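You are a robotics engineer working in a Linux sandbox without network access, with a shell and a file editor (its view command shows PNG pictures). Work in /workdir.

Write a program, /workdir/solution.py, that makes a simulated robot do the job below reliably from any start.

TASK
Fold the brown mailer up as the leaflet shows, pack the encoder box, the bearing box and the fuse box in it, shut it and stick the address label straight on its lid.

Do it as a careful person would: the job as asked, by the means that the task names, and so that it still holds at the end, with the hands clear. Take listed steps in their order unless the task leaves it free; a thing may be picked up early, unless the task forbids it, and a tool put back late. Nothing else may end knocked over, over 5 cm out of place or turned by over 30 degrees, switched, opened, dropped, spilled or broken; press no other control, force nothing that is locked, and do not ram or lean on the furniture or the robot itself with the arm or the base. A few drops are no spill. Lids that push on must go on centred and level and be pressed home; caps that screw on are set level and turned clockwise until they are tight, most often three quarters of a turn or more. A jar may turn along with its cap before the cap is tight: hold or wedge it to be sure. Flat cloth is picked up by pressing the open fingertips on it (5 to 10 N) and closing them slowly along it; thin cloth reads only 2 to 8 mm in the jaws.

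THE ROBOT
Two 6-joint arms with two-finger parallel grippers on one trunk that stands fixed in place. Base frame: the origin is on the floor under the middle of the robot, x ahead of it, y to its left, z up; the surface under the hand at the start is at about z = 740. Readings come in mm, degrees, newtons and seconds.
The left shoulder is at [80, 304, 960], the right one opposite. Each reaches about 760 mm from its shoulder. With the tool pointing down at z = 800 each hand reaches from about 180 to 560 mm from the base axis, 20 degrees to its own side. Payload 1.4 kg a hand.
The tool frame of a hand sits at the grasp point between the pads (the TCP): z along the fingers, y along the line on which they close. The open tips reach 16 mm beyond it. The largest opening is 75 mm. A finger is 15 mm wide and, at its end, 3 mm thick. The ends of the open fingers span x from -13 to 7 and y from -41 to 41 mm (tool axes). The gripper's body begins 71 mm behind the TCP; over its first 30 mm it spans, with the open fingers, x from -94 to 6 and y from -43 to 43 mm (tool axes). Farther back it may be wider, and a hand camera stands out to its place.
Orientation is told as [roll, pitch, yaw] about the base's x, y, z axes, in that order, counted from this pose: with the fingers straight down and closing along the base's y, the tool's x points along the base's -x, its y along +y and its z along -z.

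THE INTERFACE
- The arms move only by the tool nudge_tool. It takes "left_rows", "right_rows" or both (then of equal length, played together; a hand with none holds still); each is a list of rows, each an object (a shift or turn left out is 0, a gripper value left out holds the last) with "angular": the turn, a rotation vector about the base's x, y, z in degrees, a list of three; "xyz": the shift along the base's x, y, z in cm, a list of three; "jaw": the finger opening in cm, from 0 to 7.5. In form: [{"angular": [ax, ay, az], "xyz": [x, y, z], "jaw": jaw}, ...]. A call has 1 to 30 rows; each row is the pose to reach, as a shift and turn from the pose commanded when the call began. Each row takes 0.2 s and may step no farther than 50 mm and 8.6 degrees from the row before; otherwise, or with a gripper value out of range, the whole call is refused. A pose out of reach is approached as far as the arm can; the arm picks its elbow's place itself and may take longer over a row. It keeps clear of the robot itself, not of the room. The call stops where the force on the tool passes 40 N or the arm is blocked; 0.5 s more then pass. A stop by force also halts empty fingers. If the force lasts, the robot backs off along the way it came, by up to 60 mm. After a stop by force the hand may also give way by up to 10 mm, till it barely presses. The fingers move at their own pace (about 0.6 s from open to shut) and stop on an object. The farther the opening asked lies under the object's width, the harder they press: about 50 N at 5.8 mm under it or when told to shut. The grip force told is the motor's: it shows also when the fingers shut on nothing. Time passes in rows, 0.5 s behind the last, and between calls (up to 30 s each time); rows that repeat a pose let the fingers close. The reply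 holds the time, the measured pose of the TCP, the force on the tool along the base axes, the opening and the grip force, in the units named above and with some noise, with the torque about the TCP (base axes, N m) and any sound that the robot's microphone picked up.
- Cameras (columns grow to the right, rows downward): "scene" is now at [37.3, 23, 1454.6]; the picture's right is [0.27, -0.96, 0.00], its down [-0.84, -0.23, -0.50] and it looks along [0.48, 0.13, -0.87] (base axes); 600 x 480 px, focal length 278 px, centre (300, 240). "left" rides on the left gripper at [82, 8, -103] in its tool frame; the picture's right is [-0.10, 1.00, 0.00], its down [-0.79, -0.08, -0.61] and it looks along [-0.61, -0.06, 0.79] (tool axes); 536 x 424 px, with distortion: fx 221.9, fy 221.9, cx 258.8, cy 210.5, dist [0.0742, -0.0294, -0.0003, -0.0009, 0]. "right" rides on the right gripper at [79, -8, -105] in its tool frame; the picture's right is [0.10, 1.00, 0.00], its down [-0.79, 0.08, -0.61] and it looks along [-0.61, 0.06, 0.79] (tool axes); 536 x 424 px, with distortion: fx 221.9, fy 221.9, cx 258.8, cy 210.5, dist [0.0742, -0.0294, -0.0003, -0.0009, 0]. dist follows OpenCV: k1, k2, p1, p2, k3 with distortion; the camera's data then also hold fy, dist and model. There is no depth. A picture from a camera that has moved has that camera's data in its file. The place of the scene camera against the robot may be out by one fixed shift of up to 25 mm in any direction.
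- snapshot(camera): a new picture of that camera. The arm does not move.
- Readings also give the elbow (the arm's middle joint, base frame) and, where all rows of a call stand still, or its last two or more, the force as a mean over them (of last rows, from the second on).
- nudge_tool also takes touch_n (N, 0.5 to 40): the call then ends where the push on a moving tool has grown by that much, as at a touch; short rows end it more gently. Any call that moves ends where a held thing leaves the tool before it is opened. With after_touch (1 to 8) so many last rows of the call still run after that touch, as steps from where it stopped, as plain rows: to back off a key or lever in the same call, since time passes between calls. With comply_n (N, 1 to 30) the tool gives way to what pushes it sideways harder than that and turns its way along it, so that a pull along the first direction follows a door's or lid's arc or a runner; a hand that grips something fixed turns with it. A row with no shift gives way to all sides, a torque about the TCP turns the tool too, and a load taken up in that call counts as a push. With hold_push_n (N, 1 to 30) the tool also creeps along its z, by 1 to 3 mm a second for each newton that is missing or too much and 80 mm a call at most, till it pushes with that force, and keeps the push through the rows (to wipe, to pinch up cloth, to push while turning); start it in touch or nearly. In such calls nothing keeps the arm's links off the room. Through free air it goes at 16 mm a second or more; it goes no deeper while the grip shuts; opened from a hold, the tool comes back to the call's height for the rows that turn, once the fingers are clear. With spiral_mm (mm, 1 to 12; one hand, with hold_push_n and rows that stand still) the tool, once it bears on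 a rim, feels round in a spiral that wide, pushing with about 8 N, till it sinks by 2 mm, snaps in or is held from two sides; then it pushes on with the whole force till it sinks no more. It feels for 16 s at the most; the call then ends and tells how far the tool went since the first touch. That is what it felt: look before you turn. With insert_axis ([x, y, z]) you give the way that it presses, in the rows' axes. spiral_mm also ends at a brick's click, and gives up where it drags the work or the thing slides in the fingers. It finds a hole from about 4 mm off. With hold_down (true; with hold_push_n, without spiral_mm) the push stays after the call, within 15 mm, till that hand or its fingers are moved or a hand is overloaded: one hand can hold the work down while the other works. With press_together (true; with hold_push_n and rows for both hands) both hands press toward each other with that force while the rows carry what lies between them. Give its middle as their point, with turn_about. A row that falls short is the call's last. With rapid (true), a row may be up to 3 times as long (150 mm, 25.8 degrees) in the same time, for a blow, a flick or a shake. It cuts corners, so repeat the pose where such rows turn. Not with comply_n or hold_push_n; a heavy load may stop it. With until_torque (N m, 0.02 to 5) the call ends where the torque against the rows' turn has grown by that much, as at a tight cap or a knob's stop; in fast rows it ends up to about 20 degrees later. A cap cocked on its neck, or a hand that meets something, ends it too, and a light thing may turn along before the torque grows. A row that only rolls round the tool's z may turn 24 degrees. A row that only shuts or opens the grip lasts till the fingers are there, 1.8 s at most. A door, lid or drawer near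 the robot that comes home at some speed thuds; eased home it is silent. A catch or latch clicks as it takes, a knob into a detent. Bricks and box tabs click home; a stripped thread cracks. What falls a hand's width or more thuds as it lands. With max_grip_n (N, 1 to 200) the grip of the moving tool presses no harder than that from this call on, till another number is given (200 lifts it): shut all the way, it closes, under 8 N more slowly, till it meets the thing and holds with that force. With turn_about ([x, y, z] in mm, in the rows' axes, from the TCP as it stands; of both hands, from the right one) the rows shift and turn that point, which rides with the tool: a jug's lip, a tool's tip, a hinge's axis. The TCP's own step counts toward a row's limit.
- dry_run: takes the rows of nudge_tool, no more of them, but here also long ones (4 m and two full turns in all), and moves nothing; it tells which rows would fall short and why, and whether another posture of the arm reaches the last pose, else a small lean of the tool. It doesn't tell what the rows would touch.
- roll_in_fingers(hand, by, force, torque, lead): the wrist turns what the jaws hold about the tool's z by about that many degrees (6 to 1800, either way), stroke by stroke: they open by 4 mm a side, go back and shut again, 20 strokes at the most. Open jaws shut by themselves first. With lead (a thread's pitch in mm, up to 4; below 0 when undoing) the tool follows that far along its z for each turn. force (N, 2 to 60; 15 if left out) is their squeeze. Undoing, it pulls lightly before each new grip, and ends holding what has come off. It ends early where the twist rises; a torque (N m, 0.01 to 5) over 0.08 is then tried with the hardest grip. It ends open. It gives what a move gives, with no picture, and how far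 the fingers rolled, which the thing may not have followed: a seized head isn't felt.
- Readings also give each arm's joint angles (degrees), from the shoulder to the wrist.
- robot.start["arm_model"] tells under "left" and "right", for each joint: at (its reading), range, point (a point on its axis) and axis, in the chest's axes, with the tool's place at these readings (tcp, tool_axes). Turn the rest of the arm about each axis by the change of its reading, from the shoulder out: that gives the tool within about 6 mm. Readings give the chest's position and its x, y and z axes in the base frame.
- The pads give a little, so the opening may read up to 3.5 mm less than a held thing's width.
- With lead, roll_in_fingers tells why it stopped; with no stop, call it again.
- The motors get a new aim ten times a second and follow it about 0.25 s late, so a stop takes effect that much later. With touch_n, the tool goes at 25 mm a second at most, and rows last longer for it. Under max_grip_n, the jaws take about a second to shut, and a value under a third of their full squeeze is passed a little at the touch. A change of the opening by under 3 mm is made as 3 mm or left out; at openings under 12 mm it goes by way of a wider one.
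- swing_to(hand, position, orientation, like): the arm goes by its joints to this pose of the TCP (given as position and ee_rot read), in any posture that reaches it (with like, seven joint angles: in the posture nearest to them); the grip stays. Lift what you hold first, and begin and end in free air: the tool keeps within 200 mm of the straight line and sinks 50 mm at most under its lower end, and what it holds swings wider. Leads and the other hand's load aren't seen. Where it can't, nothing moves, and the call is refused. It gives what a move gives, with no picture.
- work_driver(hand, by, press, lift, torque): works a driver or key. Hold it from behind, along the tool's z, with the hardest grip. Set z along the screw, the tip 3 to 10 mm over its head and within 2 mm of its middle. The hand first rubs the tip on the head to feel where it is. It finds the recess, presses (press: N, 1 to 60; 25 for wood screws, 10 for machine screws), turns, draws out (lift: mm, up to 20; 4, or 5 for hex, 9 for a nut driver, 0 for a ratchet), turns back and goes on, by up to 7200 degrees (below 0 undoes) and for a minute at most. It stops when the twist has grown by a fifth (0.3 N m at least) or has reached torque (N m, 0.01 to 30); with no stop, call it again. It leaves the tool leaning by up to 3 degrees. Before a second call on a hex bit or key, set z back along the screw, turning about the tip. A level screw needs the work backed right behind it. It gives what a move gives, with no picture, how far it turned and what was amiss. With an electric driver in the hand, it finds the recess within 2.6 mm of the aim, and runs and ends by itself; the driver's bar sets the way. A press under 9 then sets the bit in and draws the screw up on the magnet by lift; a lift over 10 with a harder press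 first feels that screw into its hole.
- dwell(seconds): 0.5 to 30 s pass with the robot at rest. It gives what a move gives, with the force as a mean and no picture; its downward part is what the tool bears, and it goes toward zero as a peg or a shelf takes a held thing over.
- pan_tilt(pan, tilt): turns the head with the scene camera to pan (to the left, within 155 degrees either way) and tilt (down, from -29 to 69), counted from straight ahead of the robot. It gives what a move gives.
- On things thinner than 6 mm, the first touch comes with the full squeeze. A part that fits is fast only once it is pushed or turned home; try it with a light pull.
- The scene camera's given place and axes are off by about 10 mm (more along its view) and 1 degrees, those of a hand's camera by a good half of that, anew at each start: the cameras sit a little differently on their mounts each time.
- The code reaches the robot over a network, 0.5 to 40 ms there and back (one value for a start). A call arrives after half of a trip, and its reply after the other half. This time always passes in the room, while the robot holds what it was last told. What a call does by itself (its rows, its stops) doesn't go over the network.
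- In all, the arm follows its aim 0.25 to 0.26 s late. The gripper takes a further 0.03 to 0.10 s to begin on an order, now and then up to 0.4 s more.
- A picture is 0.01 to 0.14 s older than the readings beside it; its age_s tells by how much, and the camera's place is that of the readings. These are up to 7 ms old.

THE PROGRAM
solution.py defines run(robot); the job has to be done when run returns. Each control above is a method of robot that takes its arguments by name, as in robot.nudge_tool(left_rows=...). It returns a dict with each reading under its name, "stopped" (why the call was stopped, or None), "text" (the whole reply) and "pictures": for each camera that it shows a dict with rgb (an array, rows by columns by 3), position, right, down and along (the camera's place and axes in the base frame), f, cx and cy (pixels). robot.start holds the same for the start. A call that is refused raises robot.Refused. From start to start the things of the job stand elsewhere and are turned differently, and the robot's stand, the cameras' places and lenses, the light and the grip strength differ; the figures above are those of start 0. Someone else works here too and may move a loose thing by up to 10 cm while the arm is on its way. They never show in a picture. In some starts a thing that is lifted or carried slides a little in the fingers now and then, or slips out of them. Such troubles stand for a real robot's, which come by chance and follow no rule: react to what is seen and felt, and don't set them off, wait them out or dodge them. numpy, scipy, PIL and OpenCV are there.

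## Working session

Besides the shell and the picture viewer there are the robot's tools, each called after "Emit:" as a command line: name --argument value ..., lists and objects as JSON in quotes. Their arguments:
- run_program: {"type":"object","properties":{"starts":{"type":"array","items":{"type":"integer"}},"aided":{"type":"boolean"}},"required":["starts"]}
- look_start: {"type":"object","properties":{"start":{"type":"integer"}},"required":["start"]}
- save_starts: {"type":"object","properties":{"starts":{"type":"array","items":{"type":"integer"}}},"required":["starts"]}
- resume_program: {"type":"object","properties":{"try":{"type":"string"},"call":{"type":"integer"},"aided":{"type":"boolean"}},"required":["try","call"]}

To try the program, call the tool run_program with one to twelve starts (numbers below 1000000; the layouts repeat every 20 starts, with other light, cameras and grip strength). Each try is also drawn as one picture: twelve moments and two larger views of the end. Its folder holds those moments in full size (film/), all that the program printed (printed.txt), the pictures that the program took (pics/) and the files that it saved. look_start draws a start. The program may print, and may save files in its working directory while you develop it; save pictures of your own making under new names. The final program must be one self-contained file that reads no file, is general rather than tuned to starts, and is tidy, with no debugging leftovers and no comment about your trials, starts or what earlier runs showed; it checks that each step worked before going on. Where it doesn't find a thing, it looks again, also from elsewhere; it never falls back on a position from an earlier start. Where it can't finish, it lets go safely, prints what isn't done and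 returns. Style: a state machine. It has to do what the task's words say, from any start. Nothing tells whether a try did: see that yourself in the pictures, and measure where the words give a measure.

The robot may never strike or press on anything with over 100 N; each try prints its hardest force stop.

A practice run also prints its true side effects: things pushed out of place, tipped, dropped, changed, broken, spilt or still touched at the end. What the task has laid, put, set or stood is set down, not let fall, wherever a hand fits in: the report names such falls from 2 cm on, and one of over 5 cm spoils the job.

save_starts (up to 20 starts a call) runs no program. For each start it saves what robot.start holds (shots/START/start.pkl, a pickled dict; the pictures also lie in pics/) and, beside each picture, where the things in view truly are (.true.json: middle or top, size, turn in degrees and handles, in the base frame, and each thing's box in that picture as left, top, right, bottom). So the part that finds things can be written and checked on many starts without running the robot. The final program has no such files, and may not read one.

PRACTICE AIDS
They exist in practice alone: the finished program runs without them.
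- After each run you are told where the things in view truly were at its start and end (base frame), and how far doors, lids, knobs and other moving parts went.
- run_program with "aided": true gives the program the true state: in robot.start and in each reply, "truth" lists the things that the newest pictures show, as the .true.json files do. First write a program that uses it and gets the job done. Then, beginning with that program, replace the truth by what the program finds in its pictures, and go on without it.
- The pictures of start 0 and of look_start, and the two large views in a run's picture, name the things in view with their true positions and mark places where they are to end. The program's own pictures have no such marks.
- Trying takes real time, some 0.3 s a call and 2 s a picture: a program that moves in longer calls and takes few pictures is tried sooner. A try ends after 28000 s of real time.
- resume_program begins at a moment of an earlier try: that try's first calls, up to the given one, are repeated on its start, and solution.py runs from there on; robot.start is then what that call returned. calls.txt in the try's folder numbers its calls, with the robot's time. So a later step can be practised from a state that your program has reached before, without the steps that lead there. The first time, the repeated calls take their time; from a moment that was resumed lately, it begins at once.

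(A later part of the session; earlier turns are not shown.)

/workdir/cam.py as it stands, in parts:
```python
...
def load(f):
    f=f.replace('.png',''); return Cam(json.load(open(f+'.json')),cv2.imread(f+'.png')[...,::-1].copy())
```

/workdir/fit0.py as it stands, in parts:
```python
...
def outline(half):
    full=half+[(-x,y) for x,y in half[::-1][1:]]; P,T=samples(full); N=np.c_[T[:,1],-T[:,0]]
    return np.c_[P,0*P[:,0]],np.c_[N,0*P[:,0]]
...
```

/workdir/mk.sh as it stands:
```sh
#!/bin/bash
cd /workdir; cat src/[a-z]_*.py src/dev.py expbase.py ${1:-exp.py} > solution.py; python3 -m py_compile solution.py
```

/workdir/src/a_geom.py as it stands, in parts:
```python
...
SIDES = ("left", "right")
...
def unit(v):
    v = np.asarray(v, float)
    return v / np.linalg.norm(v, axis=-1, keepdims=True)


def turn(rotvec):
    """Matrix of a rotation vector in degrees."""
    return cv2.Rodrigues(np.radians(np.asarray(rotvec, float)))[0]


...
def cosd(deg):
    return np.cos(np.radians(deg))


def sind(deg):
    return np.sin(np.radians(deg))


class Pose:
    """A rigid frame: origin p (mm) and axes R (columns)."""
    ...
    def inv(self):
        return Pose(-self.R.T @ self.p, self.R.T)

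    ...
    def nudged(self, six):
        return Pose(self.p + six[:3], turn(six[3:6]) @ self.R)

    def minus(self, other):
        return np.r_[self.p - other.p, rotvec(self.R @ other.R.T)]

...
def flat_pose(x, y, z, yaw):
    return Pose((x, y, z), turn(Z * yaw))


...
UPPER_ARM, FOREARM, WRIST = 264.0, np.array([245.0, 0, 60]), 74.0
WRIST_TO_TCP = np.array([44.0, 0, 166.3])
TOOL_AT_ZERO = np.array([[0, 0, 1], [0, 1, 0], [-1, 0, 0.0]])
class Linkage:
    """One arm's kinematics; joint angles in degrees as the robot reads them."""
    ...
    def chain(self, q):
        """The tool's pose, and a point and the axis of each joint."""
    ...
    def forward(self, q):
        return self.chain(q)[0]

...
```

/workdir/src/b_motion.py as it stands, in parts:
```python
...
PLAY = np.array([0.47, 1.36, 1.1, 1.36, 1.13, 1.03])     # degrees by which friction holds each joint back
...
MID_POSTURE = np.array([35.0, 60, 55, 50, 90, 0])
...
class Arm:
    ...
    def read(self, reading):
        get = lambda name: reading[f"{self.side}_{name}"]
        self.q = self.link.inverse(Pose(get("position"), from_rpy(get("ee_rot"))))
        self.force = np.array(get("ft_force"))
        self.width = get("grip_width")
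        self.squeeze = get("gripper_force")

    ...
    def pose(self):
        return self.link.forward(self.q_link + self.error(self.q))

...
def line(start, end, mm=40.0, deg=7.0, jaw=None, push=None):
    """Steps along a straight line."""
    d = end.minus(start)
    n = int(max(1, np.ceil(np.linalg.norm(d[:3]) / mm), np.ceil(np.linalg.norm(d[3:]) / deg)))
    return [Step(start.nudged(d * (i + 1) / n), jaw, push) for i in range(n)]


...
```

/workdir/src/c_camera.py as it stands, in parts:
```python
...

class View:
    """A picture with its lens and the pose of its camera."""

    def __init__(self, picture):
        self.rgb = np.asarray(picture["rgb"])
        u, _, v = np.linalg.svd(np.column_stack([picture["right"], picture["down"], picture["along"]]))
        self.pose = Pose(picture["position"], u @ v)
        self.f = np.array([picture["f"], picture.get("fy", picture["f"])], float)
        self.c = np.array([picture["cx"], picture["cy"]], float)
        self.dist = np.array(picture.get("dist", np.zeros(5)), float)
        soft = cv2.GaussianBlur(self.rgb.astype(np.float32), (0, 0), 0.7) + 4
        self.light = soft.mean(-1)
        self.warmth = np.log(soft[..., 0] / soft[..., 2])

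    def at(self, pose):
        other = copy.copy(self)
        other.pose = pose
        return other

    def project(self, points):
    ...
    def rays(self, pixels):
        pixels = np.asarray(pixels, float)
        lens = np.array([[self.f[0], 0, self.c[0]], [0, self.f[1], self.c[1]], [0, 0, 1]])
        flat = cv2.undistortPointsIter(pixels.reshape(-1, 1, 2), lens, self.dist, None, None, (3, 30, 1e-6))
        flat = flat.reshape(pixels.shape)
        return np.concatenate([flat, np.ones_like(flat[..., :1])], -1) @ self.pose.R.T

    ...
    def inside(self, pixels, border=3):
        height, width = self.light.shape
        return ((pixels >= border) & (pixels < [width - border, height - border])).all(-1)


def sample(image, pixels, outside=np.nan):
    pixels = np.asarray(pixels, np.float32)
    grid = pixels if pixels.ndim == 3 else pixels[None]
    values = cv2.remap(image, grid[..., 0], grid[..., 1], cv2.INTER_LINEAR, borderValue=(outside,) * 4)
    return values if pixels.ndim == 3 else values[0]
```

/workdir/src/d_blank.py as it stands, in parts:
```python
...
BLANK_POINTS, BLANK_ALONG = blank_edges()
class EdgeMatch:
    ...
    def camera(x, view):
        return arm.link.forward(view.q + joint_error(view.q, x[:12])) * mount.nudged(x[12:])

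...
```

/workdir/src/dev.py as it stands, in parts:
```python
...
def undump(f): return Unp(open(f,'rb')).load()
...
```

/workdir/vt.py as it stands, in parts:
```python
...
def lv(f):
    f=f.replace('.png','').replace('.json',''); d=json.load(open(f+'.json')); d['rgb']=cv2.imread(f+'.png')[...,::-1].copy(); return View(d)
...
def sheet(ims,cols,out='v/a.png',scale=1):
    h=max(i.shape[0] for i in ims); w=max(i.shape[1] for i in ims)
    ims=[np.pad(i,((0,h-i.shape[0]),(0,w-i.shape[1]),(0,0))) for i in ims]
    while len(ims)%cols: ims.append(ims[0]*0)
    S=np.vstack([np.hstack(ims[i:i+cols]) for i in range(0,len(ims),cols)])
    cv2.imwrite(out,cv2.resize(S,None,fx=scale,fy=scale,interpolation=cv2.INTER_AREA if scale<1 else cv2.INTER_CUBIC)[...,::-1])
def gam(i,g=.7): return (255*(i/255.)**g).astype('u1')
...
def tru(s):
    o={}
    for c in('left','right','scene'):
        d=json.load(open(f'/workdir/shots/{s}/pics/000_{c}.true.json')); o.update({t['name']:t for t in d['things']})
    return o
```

View /workdir/v/a.png

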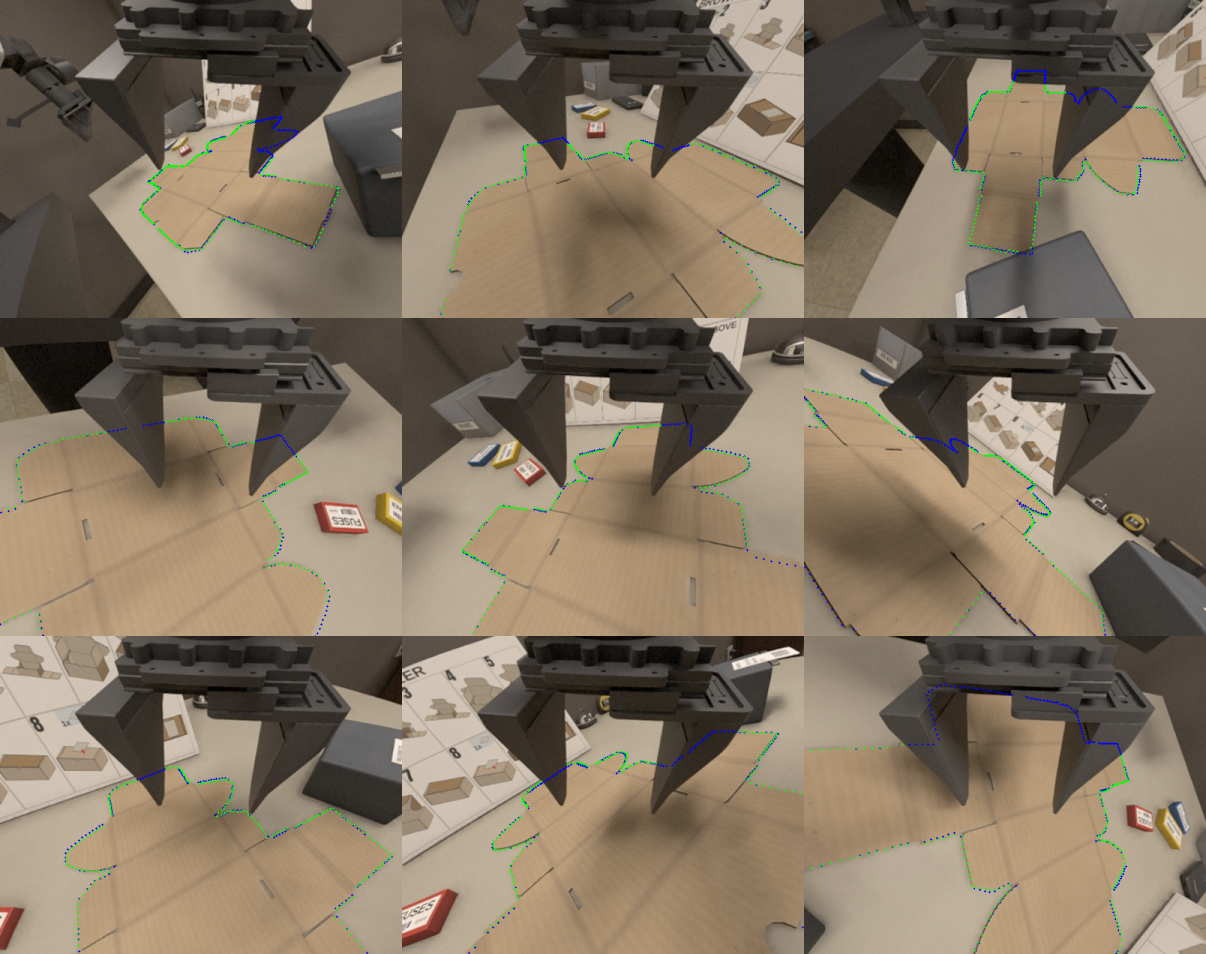

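```bash
cd /workdir && cat > cal4.py <<'E'
from vt import *
np.set_printoptions(precision=2)
D=undump('cal3.pkl')
def prep(d,M):
    v=View(d['pic']); f=lambda x:((v.at(d['cam'].nudged(x)).project(M(d['pts']))-d['px'])*d['nrm']).sum(1)
    r=f(np.zeros(6)); ok=np.abs(r)<1.5; J=np.array([(f(e*.01)-r)/.01 for e in np.eye(6)]).T[ok]
    C=np.linalg.inv(J.T@J/2.5**2)+np.diag([.2]*3+[.04]*3)**2; d['W']=np.linalg.cholesky(np.linalg.inv(C)).T; d['sd']=np.sqrt(np.diag(C))
MASS=[(1,.4,1.5),(2,.5,1.0),(3,.6,.45),(4,1,.4)]
def grav(link,q):
    P,pts,ax=link.chain(q); ends=list(pts[2:5])+[pts[4]]
    bodies=[(1,(pts[1]+pts[2])/2,1.5),(2,(pts[2]+pts[3])/2,1.0),(3,(pts[3]+pts[4])/2,.45),(4,pts[4],.4),(5,P([-35,0,-95]),.75)]
    return np.array([sum(ax[j]@np.cross((c-pts[j])/1000,-Z*9.81*m) for k,c,m in bodies if k>=j) for j in range(6)])
def fk(link,q,geo):
    "geo: 7x6 small transforms before each joint (world axes at the joint)"
    P,pts,ax=link.chain(q)
    return P
TERMS=dict(
 off=(6,3,lambda d,x:x), slope=(6,1,lambda d,x:x*(d['q']-MID_POSTURE)/60), back=(6,.4,lambda d,x:-x*np.clip((d['cmd']-d['q'])/PLAY,-1,1)),
 grav=(6,.5,lambda d,x:x*d['g']), gsign=(6,.4,lambda d,x:x*np.tanh(d['g']/.1)), 
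 h1=(12,1,lambda d,x:x[:6]*sind(d['q'])+x[6:]*cosd(d['q'])), h2=(12,.5,lambda d,x:x[:6]*sind(2*d['q'])+x[6:]*cosd(2*d['q'])),
 basep=(3,8,None),baser=(3,1,None),mountp=(3,6,None),mountr=(3,.6,None),links=(5,3,None),twist=(8,.7,None))
def model(link,d,P,mount):
    q=d['q']+sum(TERMS[k][2](d,x) for k,x in P.items() if TERMS[k][2]); s=link.sign; L=P.get('links',np.zeros(5)); t=P.get('twist',np.zeros(8))
    R1=turn(Z*s*q[0])@turn(X*t[0]); R2=R1@turn(Y*q[1])@turn([t[1],0,t[2]]); R3=R2@turn(Y*(q[2]-90))@turn([t[3],0,t[4]]); R4=R3@turn(Y*q[3])@turn(X*t[5]); R5=R4@turn(Z*s*(90-q[4]))@turn(Y*t[6]); R=R5@turn(X*s*q[5])@TOOL_AT_ZERO
    p=(20+L[0])*R1[:,0]+(264+L[1])*R2[:,2]+R3@(FOREARM+[L[2],0,0])+(74+L[3])*R4[:,0]+L[4]*R1[:,1]+R@WRIST_TO_TCP
    B=turn(P.get('baser',np.zeros(3)))
    return Pose(link.root+P.get('basep',0)+B@p,B@R)*mount.nudged(np.r_[P.get('mountp',np.zeros(3)),P.get('mountr',np.zeros(3))])
def fit(data,side,terms,verbose=False):
    link=Linkage(side); mount=link.forward(data[0]['q']).inv()*data[0]['rep']
    idx=np.cumsum([0]+[TERMS[k][0] for k in terms]); sp=np.concatenate([[TERMS[k][1]]*TERMS[k][0] for k in terms])
    un=lambda x:{k:x[idx[i]:idx[i+1]] for i,k in enumerate(terms)}
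    E=lambda x:np.array([model(link,d,un(x),mount).minus(d['cam']) for d in data])
    f=lambda x:np.r_[np.concatenate([d['W']@e for d,e in zip(data,E(x))]),x/sp]
    r=least_squares(f,np.zeros(idx[-1]),loss='soft_l1',f_scale=1.5,max_nfev=8)
    e=E(r.x); sd=np.sqrt(np.diag(np.linalg.inv(r.jac.T@r.jac)))
    if verbose:
        for k in terms: print('     ',k,un(r.x)[k],'+-',un(sd)[k].max().round(2))
    return r.cost,e,un(r.x)
sets={}
for s,(data,M) in D.items():
    for side in SIDES:
        dd=[d for d in data if d['side']==side and d['n']>70]
        for d in dd: prep(d,M); d['g']=grav(Linkage(side),d['q'])
        sets[s,side]=dd
if __name__=='__main__':
    print('sd',np.median([d['sd'] for d in dd],0))
    base=['off','mountp','mountr','basep','baser']
    for extra in ([],['back'],['grav'],['gsign'],['slope'],['h1'],['h2'],['links'],['twist'],['back','grav'],['back','h1'],['back','grav','h1'],['back','grav','h2'],['back','grav','links','twist'],['back','grav','h1','h2','links','twist']):
        R=[fit(dd,k[1],base+extra) for k,dd in sets.items()]
        print(extra,[round(r[0]) for r in R],np.vstack([r[1] for r in R]).std(0))
E
time python3 cal4.py
```

```text
sd [1.2  1.23 1.32 0.25 0.26 0.19]
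[] [299, 676, 702, 294] [3.34 4.18 2.92 0.59 0.59 0.46]
['back'] [289, 914, 542, 352] [4.5  3.98 2.99 0.58 0.77 0.43]
['grav'] [661, 1186, 624, 332] [5.95 4.52 3.48 0.68 1.12 0.51]
['gsign'] [266, 971, 729, 494] [4.52 4.37 3.38 0.65 0.78 0.49]
['slope'] [224, 469, 462, 315] [3.31 3.74 2.88 0.59 0.61 0.52]
['h1'] [233, 478, 814, 476] [3.61 4.69 3.34 0.66 0.75 0.61]
['h2'] [631, 597, 436, 508] [4.57 4.09 3.95 0.63 1.01 0.57]
['links'] [237, 611, 586, 370] [3.23 4.08 2.72 0.58 0.57 0.45]
['twist'] [334, 378, 607, 241] [2.69 3.94 2.83 0.59 0.53 0.4 ]
['back', 'grav'] [908, 1277, 692, 1385] [7.35 4.1  5.05 0.84 1.5  0.7 ]
['back', 'h1'] [285, 997, 575, 246] [4.69 4.03 3.19 0.63 0.86 0.52]
['back', 'grav', 'h1'] [1420, 1072, 751, 1290] [8.42 4.77 5.18 0.81 1.57 0.73]
['back', 'grav', 'h2'] [667, 1144, 765, 1359] [6.68 4.46 5.59 0.84 1.44 0.8 ]
['back', 'grav', 'links', 'twist'] [959, 876, 994, 833] [6.41 4.73 4.8  0.7  1.28 0.54]
['back', 'grav', 'h1', 'h2', 'links', 'twist'] [1544, 666, 867, 1141] [7.45 4.98 5.16 0.76 1.46 0.61]
real	1m34.827s
user	1m44.908s
sys	0m0.311s
```

```bash
cd /workdir && python3 - <<'E'
s=open('cal4.py').read()
a=s.index('    f=lambda x:np.r_[np.concatenate([d[\'W\']'); b=s.index('    if verbose:')
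s=s[:a]+'''    x=np.zeros(idx[-1]); W=np.array([d['W'] for d in data]); w=np.ones((len(data),6))
    for it in range(3):
        e=E(x); J=np.stack([(E(x+.01*k)-e)/.01 for k in np.eye(len(x))],-1); A=(W@J).reshape(-1,len(x)); b=(W@e[...,None]).ravel()
        for _ in range(1 if it==0 else 6):
            ww=w.ravel(); H=A.T@(A*ww[:,None])+np.diag(sp**-2.); dx=-np.linalg.solve(H,A.T@(b*ww)+x/sp**2); r=b+A@dx
            if it: w=1/np.sqrt(1+(r/1.5)**2)
        x=x+dx
    class R: pass
    rr=r; r=R(); r.x=x; r.cost=(2.25*(np.sqrt(1+(rr/1.5)**2)-1)).sum()+.5*((x/sp)**2).sum(); e=E(x); sd=np.sqrt(np.diag(np.linalg.inv(H)))
'''+s[b:]
open('cal4.py','w').write(s)
E
time python3 cal4.py
```

```text
sd [1.2  1.23 1.32 0.25 0.26 0.19]
[] [262, 295, 242, 268] [2.65 3.53 2.41 0.54 0.5  0.42]
['back'] [189, 185, 163, 195] [2.62 3.28 2.4  0.53 0.51 0.36]
['grav'] [206, 262, 226, 209] [2.5  3.3  2.45 0.52 0.47 0.41]
['gsign'] [236, 277, 230, 227] [2.59 3.45 2.47 0.54 0.48 0.41]
['slope'] [198, 240, 221, 208] [2.6  3.09 2.44 0.5  0.48 0.42]
['h1'] [184, 227, 204, 201] [2.58 3.1  2.42 0.5  0.48 0.42]
['h2'] [197, 228, 203, 200] [2.59 3.12 2.43 0.5  0.49 0.42]
['links'] [195, 253, 228, 208] [2.7  2.99 2.37 0.48 0.51 0.41]
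['twist'] [239, 277, 233, 237] [2.68 3.44 2.39 0.53 0.51 0.4 ]
['back', 'grav'] [145, 153, 151, 146] [2.5  3.15 2.43 0.51 0.48 0.36]
['back', 'h1'] [138, 140, 143, 139] [2.56 3.05 2.39 0.5  0.49 0.37]
['back', 'grav', 'h1'] [130, 133, 141, 135] [2.54 3.1  2.38 0.5  0.48 0.37]
['back', 'grav', 'h2'] [128, 133, 142, 134] [2.54 3.08 2.39 0.5  0.48 0.37]
['back', 'grav', 'links', 'twist'] [128, 135, 141, 126] [2.55 2.93 2.35 0.47 0.49 0.35]
['back', 'grav', 'h1', 'h2', 'links', 'twist'] [113, 120, 131, 116] [2.57 2.93 2.3  0.48 0.49 0.34]
real	0m37.296s
user	0m36.815s
sys	0m0.249s
```

```bash
cd /workdir && cat > t1.py <<'E'
from vt import *
D=undump('cal3.pkl'); data,M=D[4]
ims=[]
for i,c in ((38,(-126,-100)),(38,(100,-116)),(46,(126,-60)),(50,(135,160)),(62,(240,40)),(66,(-88,46))):
    d=data[i]; v=View(d['pic']).at(d['cam'])
    # nearest point of the outline in view
    pts=M(BLANK_POINTS); px=v.project(pts); ok=v.inside(px,45)&(px[:,1]<250); k=np.argmin(np.where(ok,np.linalg.norm(pts-v.pose.p,axis=1),1e9))
    x0,y0=(px[k]-[40,32]).astype(int); S=6
    im=cv2.resize(gam(v.rgb)[y0:y0+64,x0:x0+80],None,fx=S,fy=S,interpolation=cv2.INTER_CUBIC).copy()
    for z,col in((0,(0,0,255)),(-3,(255,0,0))):
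        for q in (v.project(pts+Z*z)-[x0,y0]+.5)*S-.5: cv2.circle(im,tuple(np.clip(q,-999,999).astype(int)),2,col,-1)
    ims.append(im[::-1,::-1])
sheet(ims,3)
E
python3 t1.py
```

```text
(no output)
```

View /workdir/v/a.png

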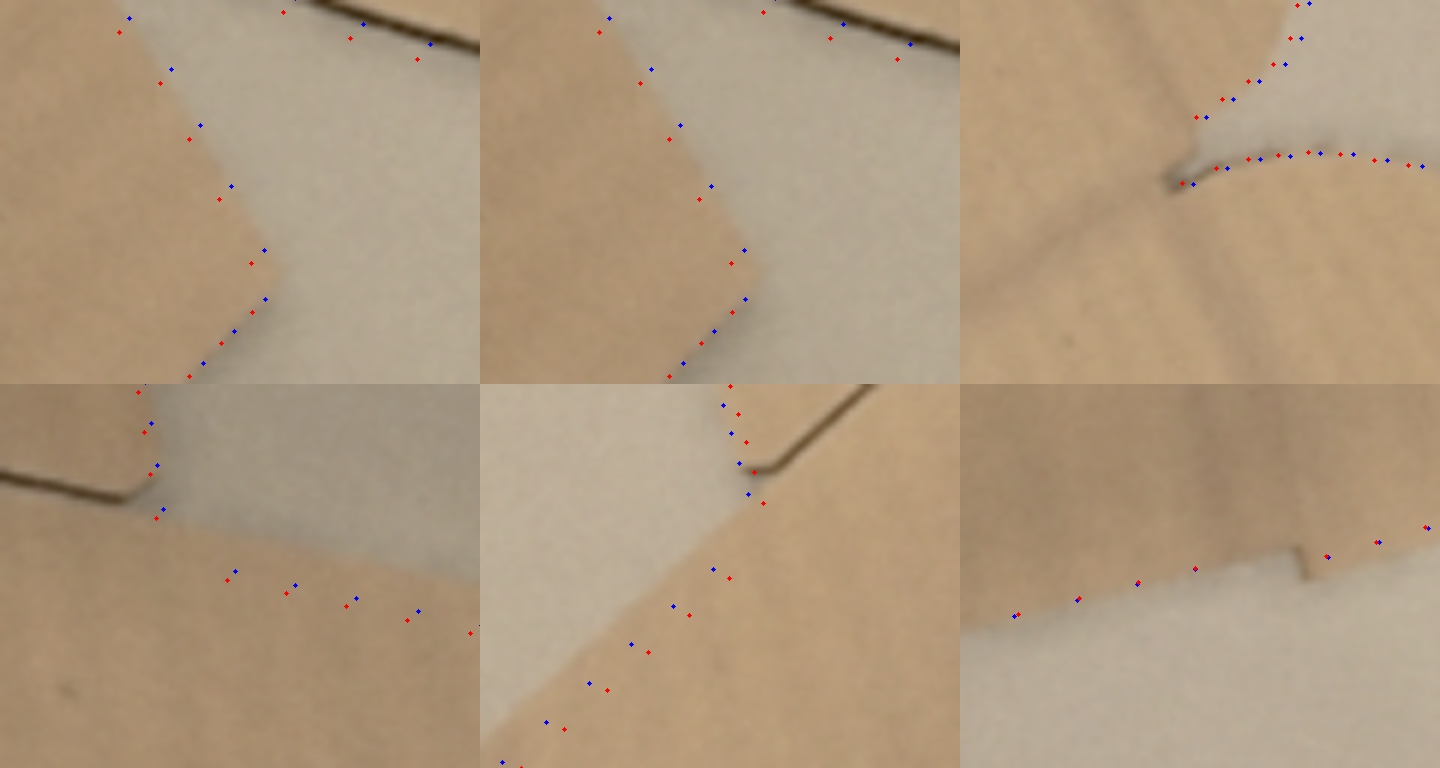

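```bash
cd /workdir && mkdir -p old && cp src/*.py old/ && cat > src/d_mailer.py <<'E'


# ---------------------------------------------------------------- the mailer
# Its frame lies in the middle of its floor's upper face: x along its length, y toward the lid.
# Panels are drawn where they lie in the flat blank; -1 names its left side and +1 its right.

TABLE, CARD = 740.0, 3.0
HALF_DEPTH, HALF_LENGTH, WALL = 46.5, 88.2, 73.0
EAR_HINGE, WING_HINGE, INNER_HINGE, INNER_END = 85.0, 77.0, 168.1, 239.5
LID_HINGE, TUCK_HINGE = 119.4, 209.1
EAR = [(85, 49.5), (126.5, 49.5), (126.5, 103), (108, 116.5), (85, 116.5)]
WING = [(77, 122), (90, 124), (105, 130), (120, 140), (133, 153), (140, 163), (141, 175), (140, 184), (120, 193),
        (100, 200), (85, 202.5), (77, 202.5)]


class Panel:
    def __init__(self, name, parent, hinge, out, outline):
        self.name, self.parent = name, parent
        self.hinge = np.array([*hinge, -CARD / 2])
        self.out = np.array(out, float)
        self.outline = np.array(outline, float)
        if cv2.contourArea(self.outline.astype(np.float32), True) < 0:
            self.outline = self.outline[::-1]


def across(half):
    """An outline that is the same left and right."""
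    return half + [(-x, y) for x, y in half[::-1]]


def side_panels(s):
    strip = lambda half: [(s * x, y) for x, y in half] + [(s * x, -y) for x, y in half[::-1]]
    return [
        Panel(("outer", s), "floor", (s * HALF_LENGTH, 0), s * X, strip([(88.2, 46.5), (161.2, 46.5)])),
        Panel(("top", s), ("outer", s), (s * 161.2, 0), s * X, strip([(161.2, 44), (168.1, 43.7)])),
        Panel(("inner", s), ("top", s), (s * INNER_HINGE, 0), s * X,
              strip([(168.1, 43.7), (239.5, 41.5), (239.5, 7.5), (241.7, 7.5)])),
        Panel(("ear", s, -1), ("wall", -1), (s * EAR_HINGE, 0), s * X, [(s * x, -y) for x, y in EAR]),
        Panel(("ear", s, 1), ("wall", 1), (s * EAR_HINGE, 0), s * X, [(s * x, y) for x, y in EAR]),
        Panel(("wing", s), "lid", (s * WING_HINGE, 0), s * X, [(s * x, y) for x, y in WING])]


PANELS = [
    Panel("floor", None, (0, 0), X, across([(88.2, -46.5), (88.2, 46.5)])),
    Panel(("wall", -1), "floor", (0, -HALF_DEPTH), -Y, across([(85, -46.5), (85, -119), (10, -119), (7, -112), (1, -109)])),
    Panel(("wall", 1), "floor", (0, HALF_DEPTH), Y, across([(85, 46.5), (85, 119.4)])),
    Panel("lid", ("wall", 1), (0, LID_HINGE), Y, across([(77, 119.4), (77, 209.1)])),
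    Panel("tuck", "lid", (0, TUCK_HINGE), Y, across([(70, 209.1), (70, 262), (66, 271), (57, 275)])),
] + side_panels(-1) + side_panels(1)
INDEX = {panel.name: i for i, panel in enumerate(PANELS)}


def rim_samples(spacing=4.0):
    """Points on the panels' borders, the outward direction at each and the panel it belongs to."""
    points, outward, owner = [], [], []
    for i, panel in enumerate(PANELS):
        for a, b in zip(panel.outline, np.roll(panel.outline, -1, 0)):
            n = int(np.linalg.norm(b - a) / spacing)
            for k in range(n):
                points.append([*(a + (b - a) * (k + 0.5) / n), -CARD / 2])
                outward.append(unit([b[1] - a[1], a[0] - b[0], 0]))
                owner.append(i)
    return np.array(points), np.array(outward), np.array(owner)


def panel_map():
    """For each half millimetre of the flat blank, the panel there, or -1."""
    chart = np.full((1200, 1200), -1, np.int16)
    for i, panel in enumerate(PANELS):
        cv2.fillPoly(chart, [np.round((panel.outline + 300) * 32).astype(np.int32)], i, shift=4)
    return chart


RIM, RIM_OUT, RIM_PANEL = rim_samples()
PANEL_MAP = panel_map()


class Mailer:
    """Where the mailer lies and how far each of its creases is bent."""

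    def __init__(self, place, angles=None):
        self.place = np.array(place, float)
        self.angles = np.zeros(len(PANELS)) if angles is None else np.array(angles, float)
        self.pose = flat_pose(place[0], place[1], TABLE + CARD, place[2])
        self.frames = [self.pose]
        for panel, angle in zip(PANELS[1:], self.angles[1:]):
            R = turn(np.array([panel.out[1], -panel.out[0], 0]) * angle)
            self.frames.append(self.frames[INDEX[panel.parent]] * Pose(panel.hinge - R @ panel.hinge, R))
        self.origins = np.array([frame.p for frame in self.frames])
        self.axes = np.array([frame.R for frame in self.frames])

    def __getitem__(self, name):
        return self.angles[INDEX[name]]

    def frame(self, name):
        return self.frames[INDEX[name]]

    def bent(self, changes):
        angles = self.angles.copy()
        for name, angle in changes.items():
            angles[INDEX[name]] = angle
        return Mailer(self.place, angles)

    def locate(self, points, owners):
        return self.origins[owners] + np.einsum("nij,nj->ni", self.axes[owners], points)

    def covers(self, eye, rays, faces=(0, -CARD)):
        """Which rays from the eye meet the card."""
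        start = np.einsum("pij,pi->pj", self.axes, eye - self.origins)[:, None]
        way = rays @ self.axes
        hit = np.zeros(len(rays), bool)
        for z in faces:
            reach = (z - start[..., 2]) / (way[..., 2] + 1e-9)
            cell = np.clip((start[..., :2] + way[..., :2] * reach[..., None] + 300) * 2 + 0.5, 0, 1199).astype(int)
            hit |= ((PANEL_MAP[cell[..., 1], cell[..., 0]] == np.arange(len(PANELS))[:, None]) & (reach > 0)).any(0)
        return hit


class Contour:
    """The points at which a view should see the card against something else."""

    def __init__(self, view, mailer):
        axes = mailer.axes[RIM_PANEL]
        eye = np.einsum("nij,ni->nj", axes, view.pose.p - mailer.origins[RIM_PANEL]) - RIM
        face = -np.sign(eye[:, 2] * (eye * RIM_OUT).sum(1))
        points = RIM + Z * face[:, None] * CARD / 2
        world = mailer.locate(points, RIM_PANEL)
        pixels = view.project(world)
        tangent = view.project(mailer.locate(points + np.cross(Z, RIM_OUT), RIM_PANEL)) - pixels
        normal = unit(np.c_[-tangent[:, 1], tangent[:, 0]] + 1e-9)
        inward = view.project(mailer.locate(points - 0.2 * RIM_OUT - Z * face[:, None] * 0.2, RIM_PANEL)) - pixels
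        normal *= -np.sign((normal * inward).sum(1, keepdims=True))
        keep = np.nonzero(view.sees(world, pixels) & (np.linalg.norm(tangent, axis=1) > 0.12))[0]
        for gap in (2.0, 5.0):
            if len(keep):
                keep = keep[~mailer.covers(view.pose.p, view.rays(pixels[keep] + gap * normal[keep]))]
        self.index, self.points, self.owners = keep, points[keep], RIM_PANEL[keep]
        self.pixels, self.normal = pixels[keep], normal[keep]
        self.weight = np.minimum(np.linalg.norm(tangent[keep], axis=1), 1) ** 0.5

    def select(self, chosen):
        for name, values in list(vars(self).items()):
            setattr(self, name, values[chosen])
        return self

    def match(self, view, reach):
        """Moves each pixel to the nearby border of the card's colour, and drops those that find none."""
        offsets = np.arange(-reach - 2, reach + 2.01, 0.5)
        strips = self.pixels[:, None] + self.normal[:, None] * offsets[:, None]
        brown, tint, clear = (sample(image, strips, 0) for image in (view.brown, view.tint, view.clear))
        step = brown[:, :-6] - brown[:, 6:]
        strength = np.clip(tint[:, :-8], 0, 1) - np.clip(tint[:, 8:], 0, 1)
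        strength[np.minimum(clear[:, 8:], clear[:, :-8] + (tint[:, :-8] > 0.7)) < 0.5] = 0
        best = (strength * (1 - 0.3 * (offsets[4:-4] / (reach + 1)) ** 2)).argmax(1)
        step = np.where(np.abs(np.arange(step.shape[1]) - 1 - best[:, None]) <= 4, step, 0)
        weight = np.maximum(step - 0.7 * step.max(1, keepdims=True), 0) + 1e-9
        self.pixels = self.pixels + self.normal * ((weight * offsets[3:-3]).sum(1) / weight.sum(1))[:, None]
        return self.select(strength[np.arange(len(best)), best] > 0.4)

    def misses(self, view, mailer):
        return ((view.project(mailer.locate(self.points, self.owners)) - self.pixels) * self.normal).sum(1)
E
cat > t1.py <<'E'
from vt import *
np.set_printoptions(precision=2)
for s in range(20):
    st=pickle.load(open(f'shots/{s}/start.pkl','rb')); t=tru(s)['brown mailer']; M=flat_pose(*t['centre'][:2],743,t['yaw']); o=f'{s:2}'
    for c in('scene','left','right'):
        v=View(st['pictures'][c]); rgb=cv2.GaussianBlur(v.rgb,(0,0),2).astype(float); w=np.log((rgb[...,0]+1)/(rgb[...,2]+1)); L=rgb.mean(-1)
        b=L>np.percentile(L,70); h,e=np.histogram(w[b],np.arange(-.2,1,.02)); h=np.convolve(h,[1,2,1],'same'); pk=[i for i in range(1,len(h)-1) if h[i]>h[i-1] and h[i]>=h[i+1] and h[i]>.04*h.max()]
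        o+=f' | {c[0]} '+' '.join(f'{e[i]+.01:.2f}({np.median(L[b&(np.abs(w-e[i]-.01)<.02)]):.0f})' for i in pk).ljust(32)
    print(o)
E
python3 t1.py
```

```text
 0 | s 0.01(254) 0.07(103) 0.13(185) 0.23(150) 0.51(130) | l 0.15(202) 0.25(152) 0.53(146)    | r 0.15(211) 0.23(169) 0.51(161)   
 1 | s 0.03(251) 0.21(118) 0.25(182) 0.37(136) 0.63(140) | l 0.27(170) 0.37(141) 0.65(130)    | r 0.23(152) 0.31(156) 0.39(126) 0.69(117)
 2 | s 0.15(96) 0.31(124) 0.43(88) 0.59(115) | l 0.19(152) 0.29(114) 0.57(112)    | r 0.19(158) 0.29(127) 0.57(121)   
 3 | s 0.03(124) 0.11(152) 0.21(116) 0.33(77) 0.41(79) 0.49(102) | l 0.11(152) 0.23(119) 0.49(114)    | r 0.09(196) 0.17(176) 0.27(139) 0.53(129)
 4 | s 0.09(170) 0.19(135) 0.45(125)    | l 0.15(175) 0.23(141) 0.51(128)    | r 0.21(150) 0.31(123) 0.59(113)   
 5 | s -0.01(225) 0.09(107) 0.23(117) 0.35(83) 0.51(109) | l 0.17(168) 0.27(128) 0.55(120)    | r 0.19(200) 0.29(153) 0.55(148)   
 6 | s 0.05(170) 0.21(123) 0.35(86) 0.49(109) | l 0.09(165) 0.17(123) 0.45(122)    | r 0.07(190) 0.15(150) 0.41(141)   
 7 | s 0.03(208) 0.11(154) 0.21(113) 0.49(102) | l 0.05(185) 0.15(140) 0.41(138)    | r 0.05(157) 0.15(124) 0.43(112)   
 8 | s 0.09(118) 0.15(160) 0.25(129) 0.35(80) 0.53(122) | l 0.09(183) 0.19(145) 0.47(133)    | r 0.07(214) 0.15(186) 0.23(148) 0.51(135)
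 9 | s -0.01(246) 0.07(150) 0.15(150) 0.25(127) 0.45(91) 0.53(111) | l 0.23(190) 0.31(143) 0.59(130)    | r 0.11(206) 0.19(172) 0.29(133) 0.57(128)
10 | s 0.03(162) 0.11(176) 0.21(135) 0.47(130) | l 0.09(194) 0.17(152) 0.43(142)    | r 0.19(148) 0.29(118) 0.57(112)   
11 | s 0.01(155) 0.15(149) 0.43(123)    | l 0.01(253) 0.11(246) 0.17(212) 0.37(218) | r 0.01(193) 0.09(158) 0.35(143)   
12 | s 0.07(153) 0.25(127) 0.37(75) 0.53(118) | l 0.15(162) 0.27(115) 0.53(122)    | r 0.25(133) 0.51(128)             
13 | s 0.01(186) 0.09(148) 0.19(122) 0.37(84) 0.47(111) | l 0.09(171) 0.19(130) 0.47(127)    | r 0.03(195) 0.11(162) 0.19(124) 0.47(120)
14 | s 0.03(150) 0.11(177) 0.21(134) 0.33(85) 0.49(106) | l 0.05(174) 0.15(127) 0.43(125)    | r 0.13(174) 0.23(144) 0.51(133)   
15 | s 0.01(238) 0.09(119) 0.23(130) 0.37(93) 0.51(109) | l 0.13(190) 0.23(142) 0.51(136)    | r 0.11(193) 0.21(142) 0.47(138)   
16 | s -0.01(151) 0.13(137) 0.23(100) 0.41(122) | l 0.03(185) 0.11(131) 0.39(133)    | r -0.15(191) -0.07(148) 0.21(137) 
17 | s 0.03(251) 0.17(119) 0.31(169) 0.45(93) 0.57(161) | l 0.09(215) 0.17(179) 0.43(168)    | r 0.17(226) 0.25(188) 0.49(179)   
18 | s 0.01(219) 0.19(159) 0.31(125) 0.45(157) | l 0.01(254) 0.09(228) 0.17(182) 0.45(172) | r 0.15(200) 0.23(186) 0.51(160)   
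19 | s -0.05(140) 0.01(155) 0.11(119) 0.23(85) 0.37(112) | l 0.11(162) 0.19(126) 0.39(80) 0.47(115) | r 0.07(165) 0.17(141) 0.43(124)   
```

```bash
cd /workdir && python3 - <<'E'
s=open('src/c_camera.py').read()
s=s.replace('''class View:
    """A picture with its lens and the pose of its camera."""

    def __init__(self, picture):''','''CARD_WARMTH = 0.28      # by how much log(red / blue) of the card exceeds the table's


def colour_cast(warmth, light):
    """The table's warmth in a picture that shows both the table and the card."""
    counts = np.histogram(warmth[light > np.percentile(light, 55)], np.arange(-0.3, 0.9, 0.01))[0]
    counts = np.convolve(counts, [1, 2, 3, 2, 1], "same").astype(float)
    shift = round(CARD_WARMTH * 100)
    return (counts[:-shift] * counts[shift:]).argmax() * 0.01 - 0.295


class View:
    """A picture with its lens and the pose of its camera."""

    def __init__(self, picture, cast=None):''')
s=s.replace('''        soft = cv2.GaussianBlur(self.rgb.astype(np.float32), (0, 0), 0.7) + 4
        self.light = soft.mean(-1)
        self.warmth = np.log(soft[..., 0] / soft[..., 2])
''','''        self.soft = cv2.GaussianBlur(self.rgb.astype(np.float32), (0, 0), 0.8) + 1
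        self.light = self.soft.mean(-1)
        self.warmth = np.log(self.soft[..., 0] / self.soft[..., 2])
        self.cast = float(colour_cast(self.warmth, self.light) if cast is None else cast)
        self.tint = (self.warmth - self.cast) / CARD_WARMTH         # 0 on the table, 1 on the card
        self.brown = self.soft[..., 0] - self.soft[..., 2] * float(np.exp(self.cast))
        self.shade = self.light / np.percentile(self.light, 85)
        self.clear = ((self.shade > 0.7) | ((self.tint > -0.2) & (self.shade > 0.2))).astype(np.float32)
''')
s=s.replace('''def sample(''','''    def sees(self, points, pixels):
        local = (points - self.pose.p) @ self.pose.R
        return self.inside(pixels) & (local[..., 2] > 0.55 * np.linalg.norm(local, axis=-1))


def sample(''').replace("all(-1)\n\n\n    def sees","all(-1)\n\n    def sees")
open('src/c_camera.py','w').write(s)
E
mv src/d_blank.py src/d_old.py; ./mk.sh; cat > t1.py <<'E'
from vt import *
D=undump('cal3.pkl'); np.set_printoptions(precision=2)
for s in D: print(np.array([View(d['pic']).cast for d in D[s][0]][::3]))
ims=[]
for v in [View(D[4][0][i]['pic']) for i in (38,50)]+[lv('runs/021_start4/pics/105_left')]:
    a=np.zeros_like(v.rgb); a[...,0]=np.clip(v.tint,0,2)*127; a[...,2]=np.clip(-v.tint,0,1)*255; a[...,1]=v.clear*90
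    ims+=[np.vstack([gam(v.rgb)[::-1,::-1],a[::-1,::-1]])]
sheet(ims,3,scale=.8)
E
python3 t1.py
```

```text
[0.24 0.24 0.24 0.25 0.25 0.25 0.25 0.25 0.25 0.25 0.25 0.25 0.32 0.32 0.3  0.3  0.3  0.3  0.3  0.3  0.3  0.3  0.3 ]
[0.2  0.2  0.2  0.2  0.2  0.2  0.2  0.2  0.2  0.2  0.18 0.18 0.24 0.25 0.25 0.25 0.24 0.24 0.24 0.24 0.25 0.24 0.25]
```

View /workdir/v/a.png

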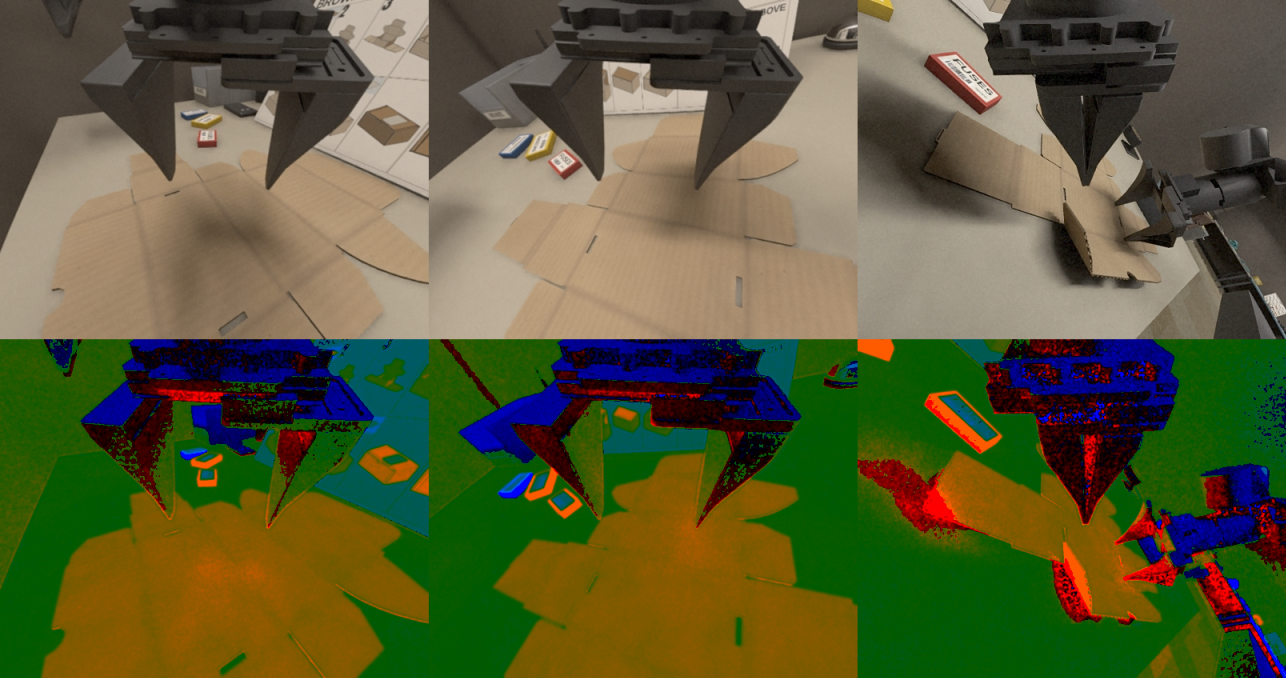

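```bash
cd /workdir && cat > t1.py <<'E'
from vt import *
D=undump('cal3.pkl'); ims=[]
for v in [View(D[4][0][9]['pic']),lv('runs/021_start4/pics/105_left')]:
    im=cv2.resize(gam(v.rgb,.5)[170:424,60:420],None,fx=2.2,fy=2.2,interpolation=cv2.INTER_CUBIC)
    for x in range(80,420,40): cv2.line(im,(int((x-60+.5)*2.2),0),(int((x-60+.5)*2.2),12),(0,255,0)); cv2.putText(im,str(x),(int((x-70)*2.2),25),0,.45,(0,255,0))
    for y in range(180,424,20): cv2.line(im,(0,int((y-170+.5)*2.2)),(12,int((y-170+.5)*2.2)),(0,255,0)); cv2.putText(im,str(y),(14,int((y-168)*2.2)),0,.45,(0,255,0))
    ims.append(im)
sheet(ims,2)
E
python3 t1.py
```

```text
(no output)
```

View /workdir/v/a.png

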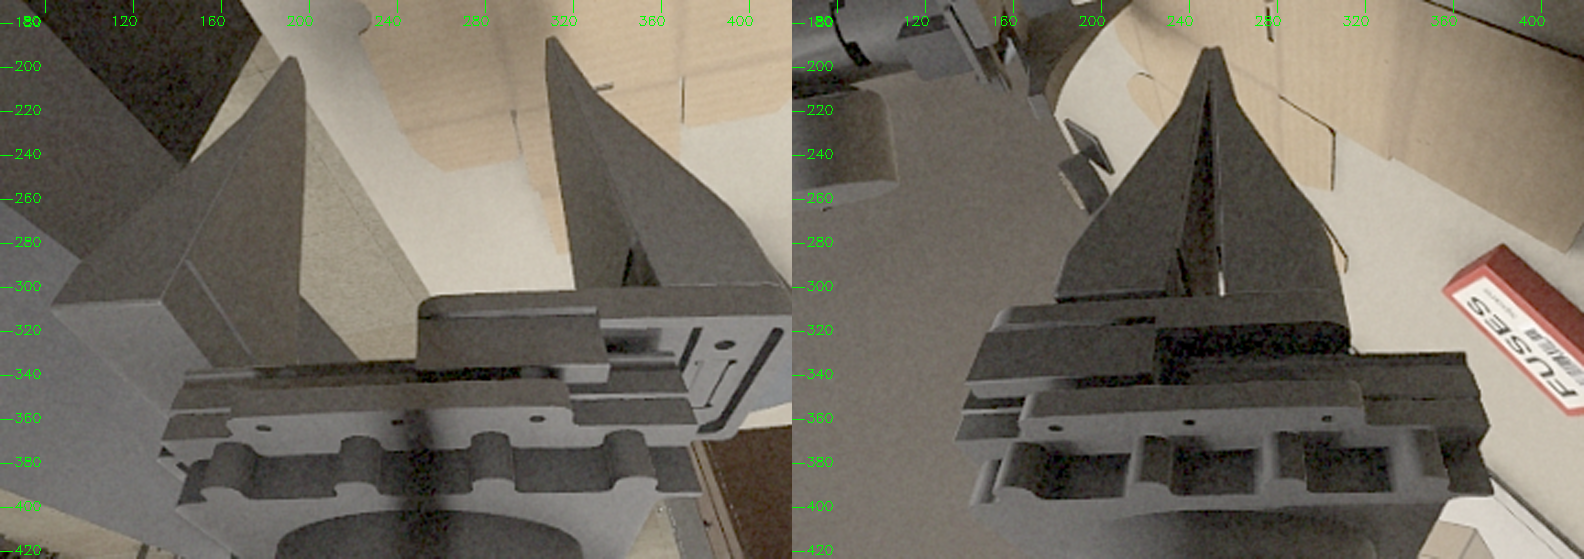

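```bash
cd /workdir && cat > t1.py <<'E'
from vt import *
D=undump('cal3.pkl'); d=D[4][0][9]; v=View(d['pic']); mount=Linkage('left').forward(d['q']).inv()*d['rep']
v=v.at(mount.nudged([5.1,5,-2.4,0,0,-.5]))
for n,a,b in (('tip',(192.7,195.9),(248.6,191.8)),('base out',(83.6,307.3),(180,306)),('kink2',(94,290),(185.5,284.5)),('kink1',(170.5,222),(239,217)),('base in',(133,307),(228.6,305)),('inkink',(144.5,288),(235,283))):
    r=least_squares(lambda p:np.r_[v.project(p-Y*37.5)-a,v.project(p)-b],[0,0,0]); print(n,r.x,r.fun)
for n,a in(('far edge',(198,213)),('far edge',(196,303)),('far',(223,333))):
    r=v.rays(np.array([a]))[0]; print(n,v.pose.p+r*(-37.5-v.pose.p[1])/r[1])
print(mount.p)
E
python3 t1.py
```

```text
tip [ 5.1 -0.1 17.2] [ 0.   0.1 -0.  -0.1]
base out [  5.2 -24.3 -59.4] [ 0.2  2.8 -0.2 -2.8]
kink2 [  7.2 -23.4 -52.4] [ 0.   0.6 -0.  -0.6]
kink1 [  9.2  -3.8 -13.9] [-0. -0.  0.  0.]
base in [  3.7  -5.5 -59.6] [ 0.2  2.2 -0.1 -2.2]
inkink [  5.9  -3.3 -52.3] [ 0.   0.6 -0.  -0.6]
far edge [ -8.8 -37.5  16.3]
far edge [-44.2 -37.5 -30.2]
far [-124.2  -37.5  -12.6]
[  79.     8.5 -104.6]
```

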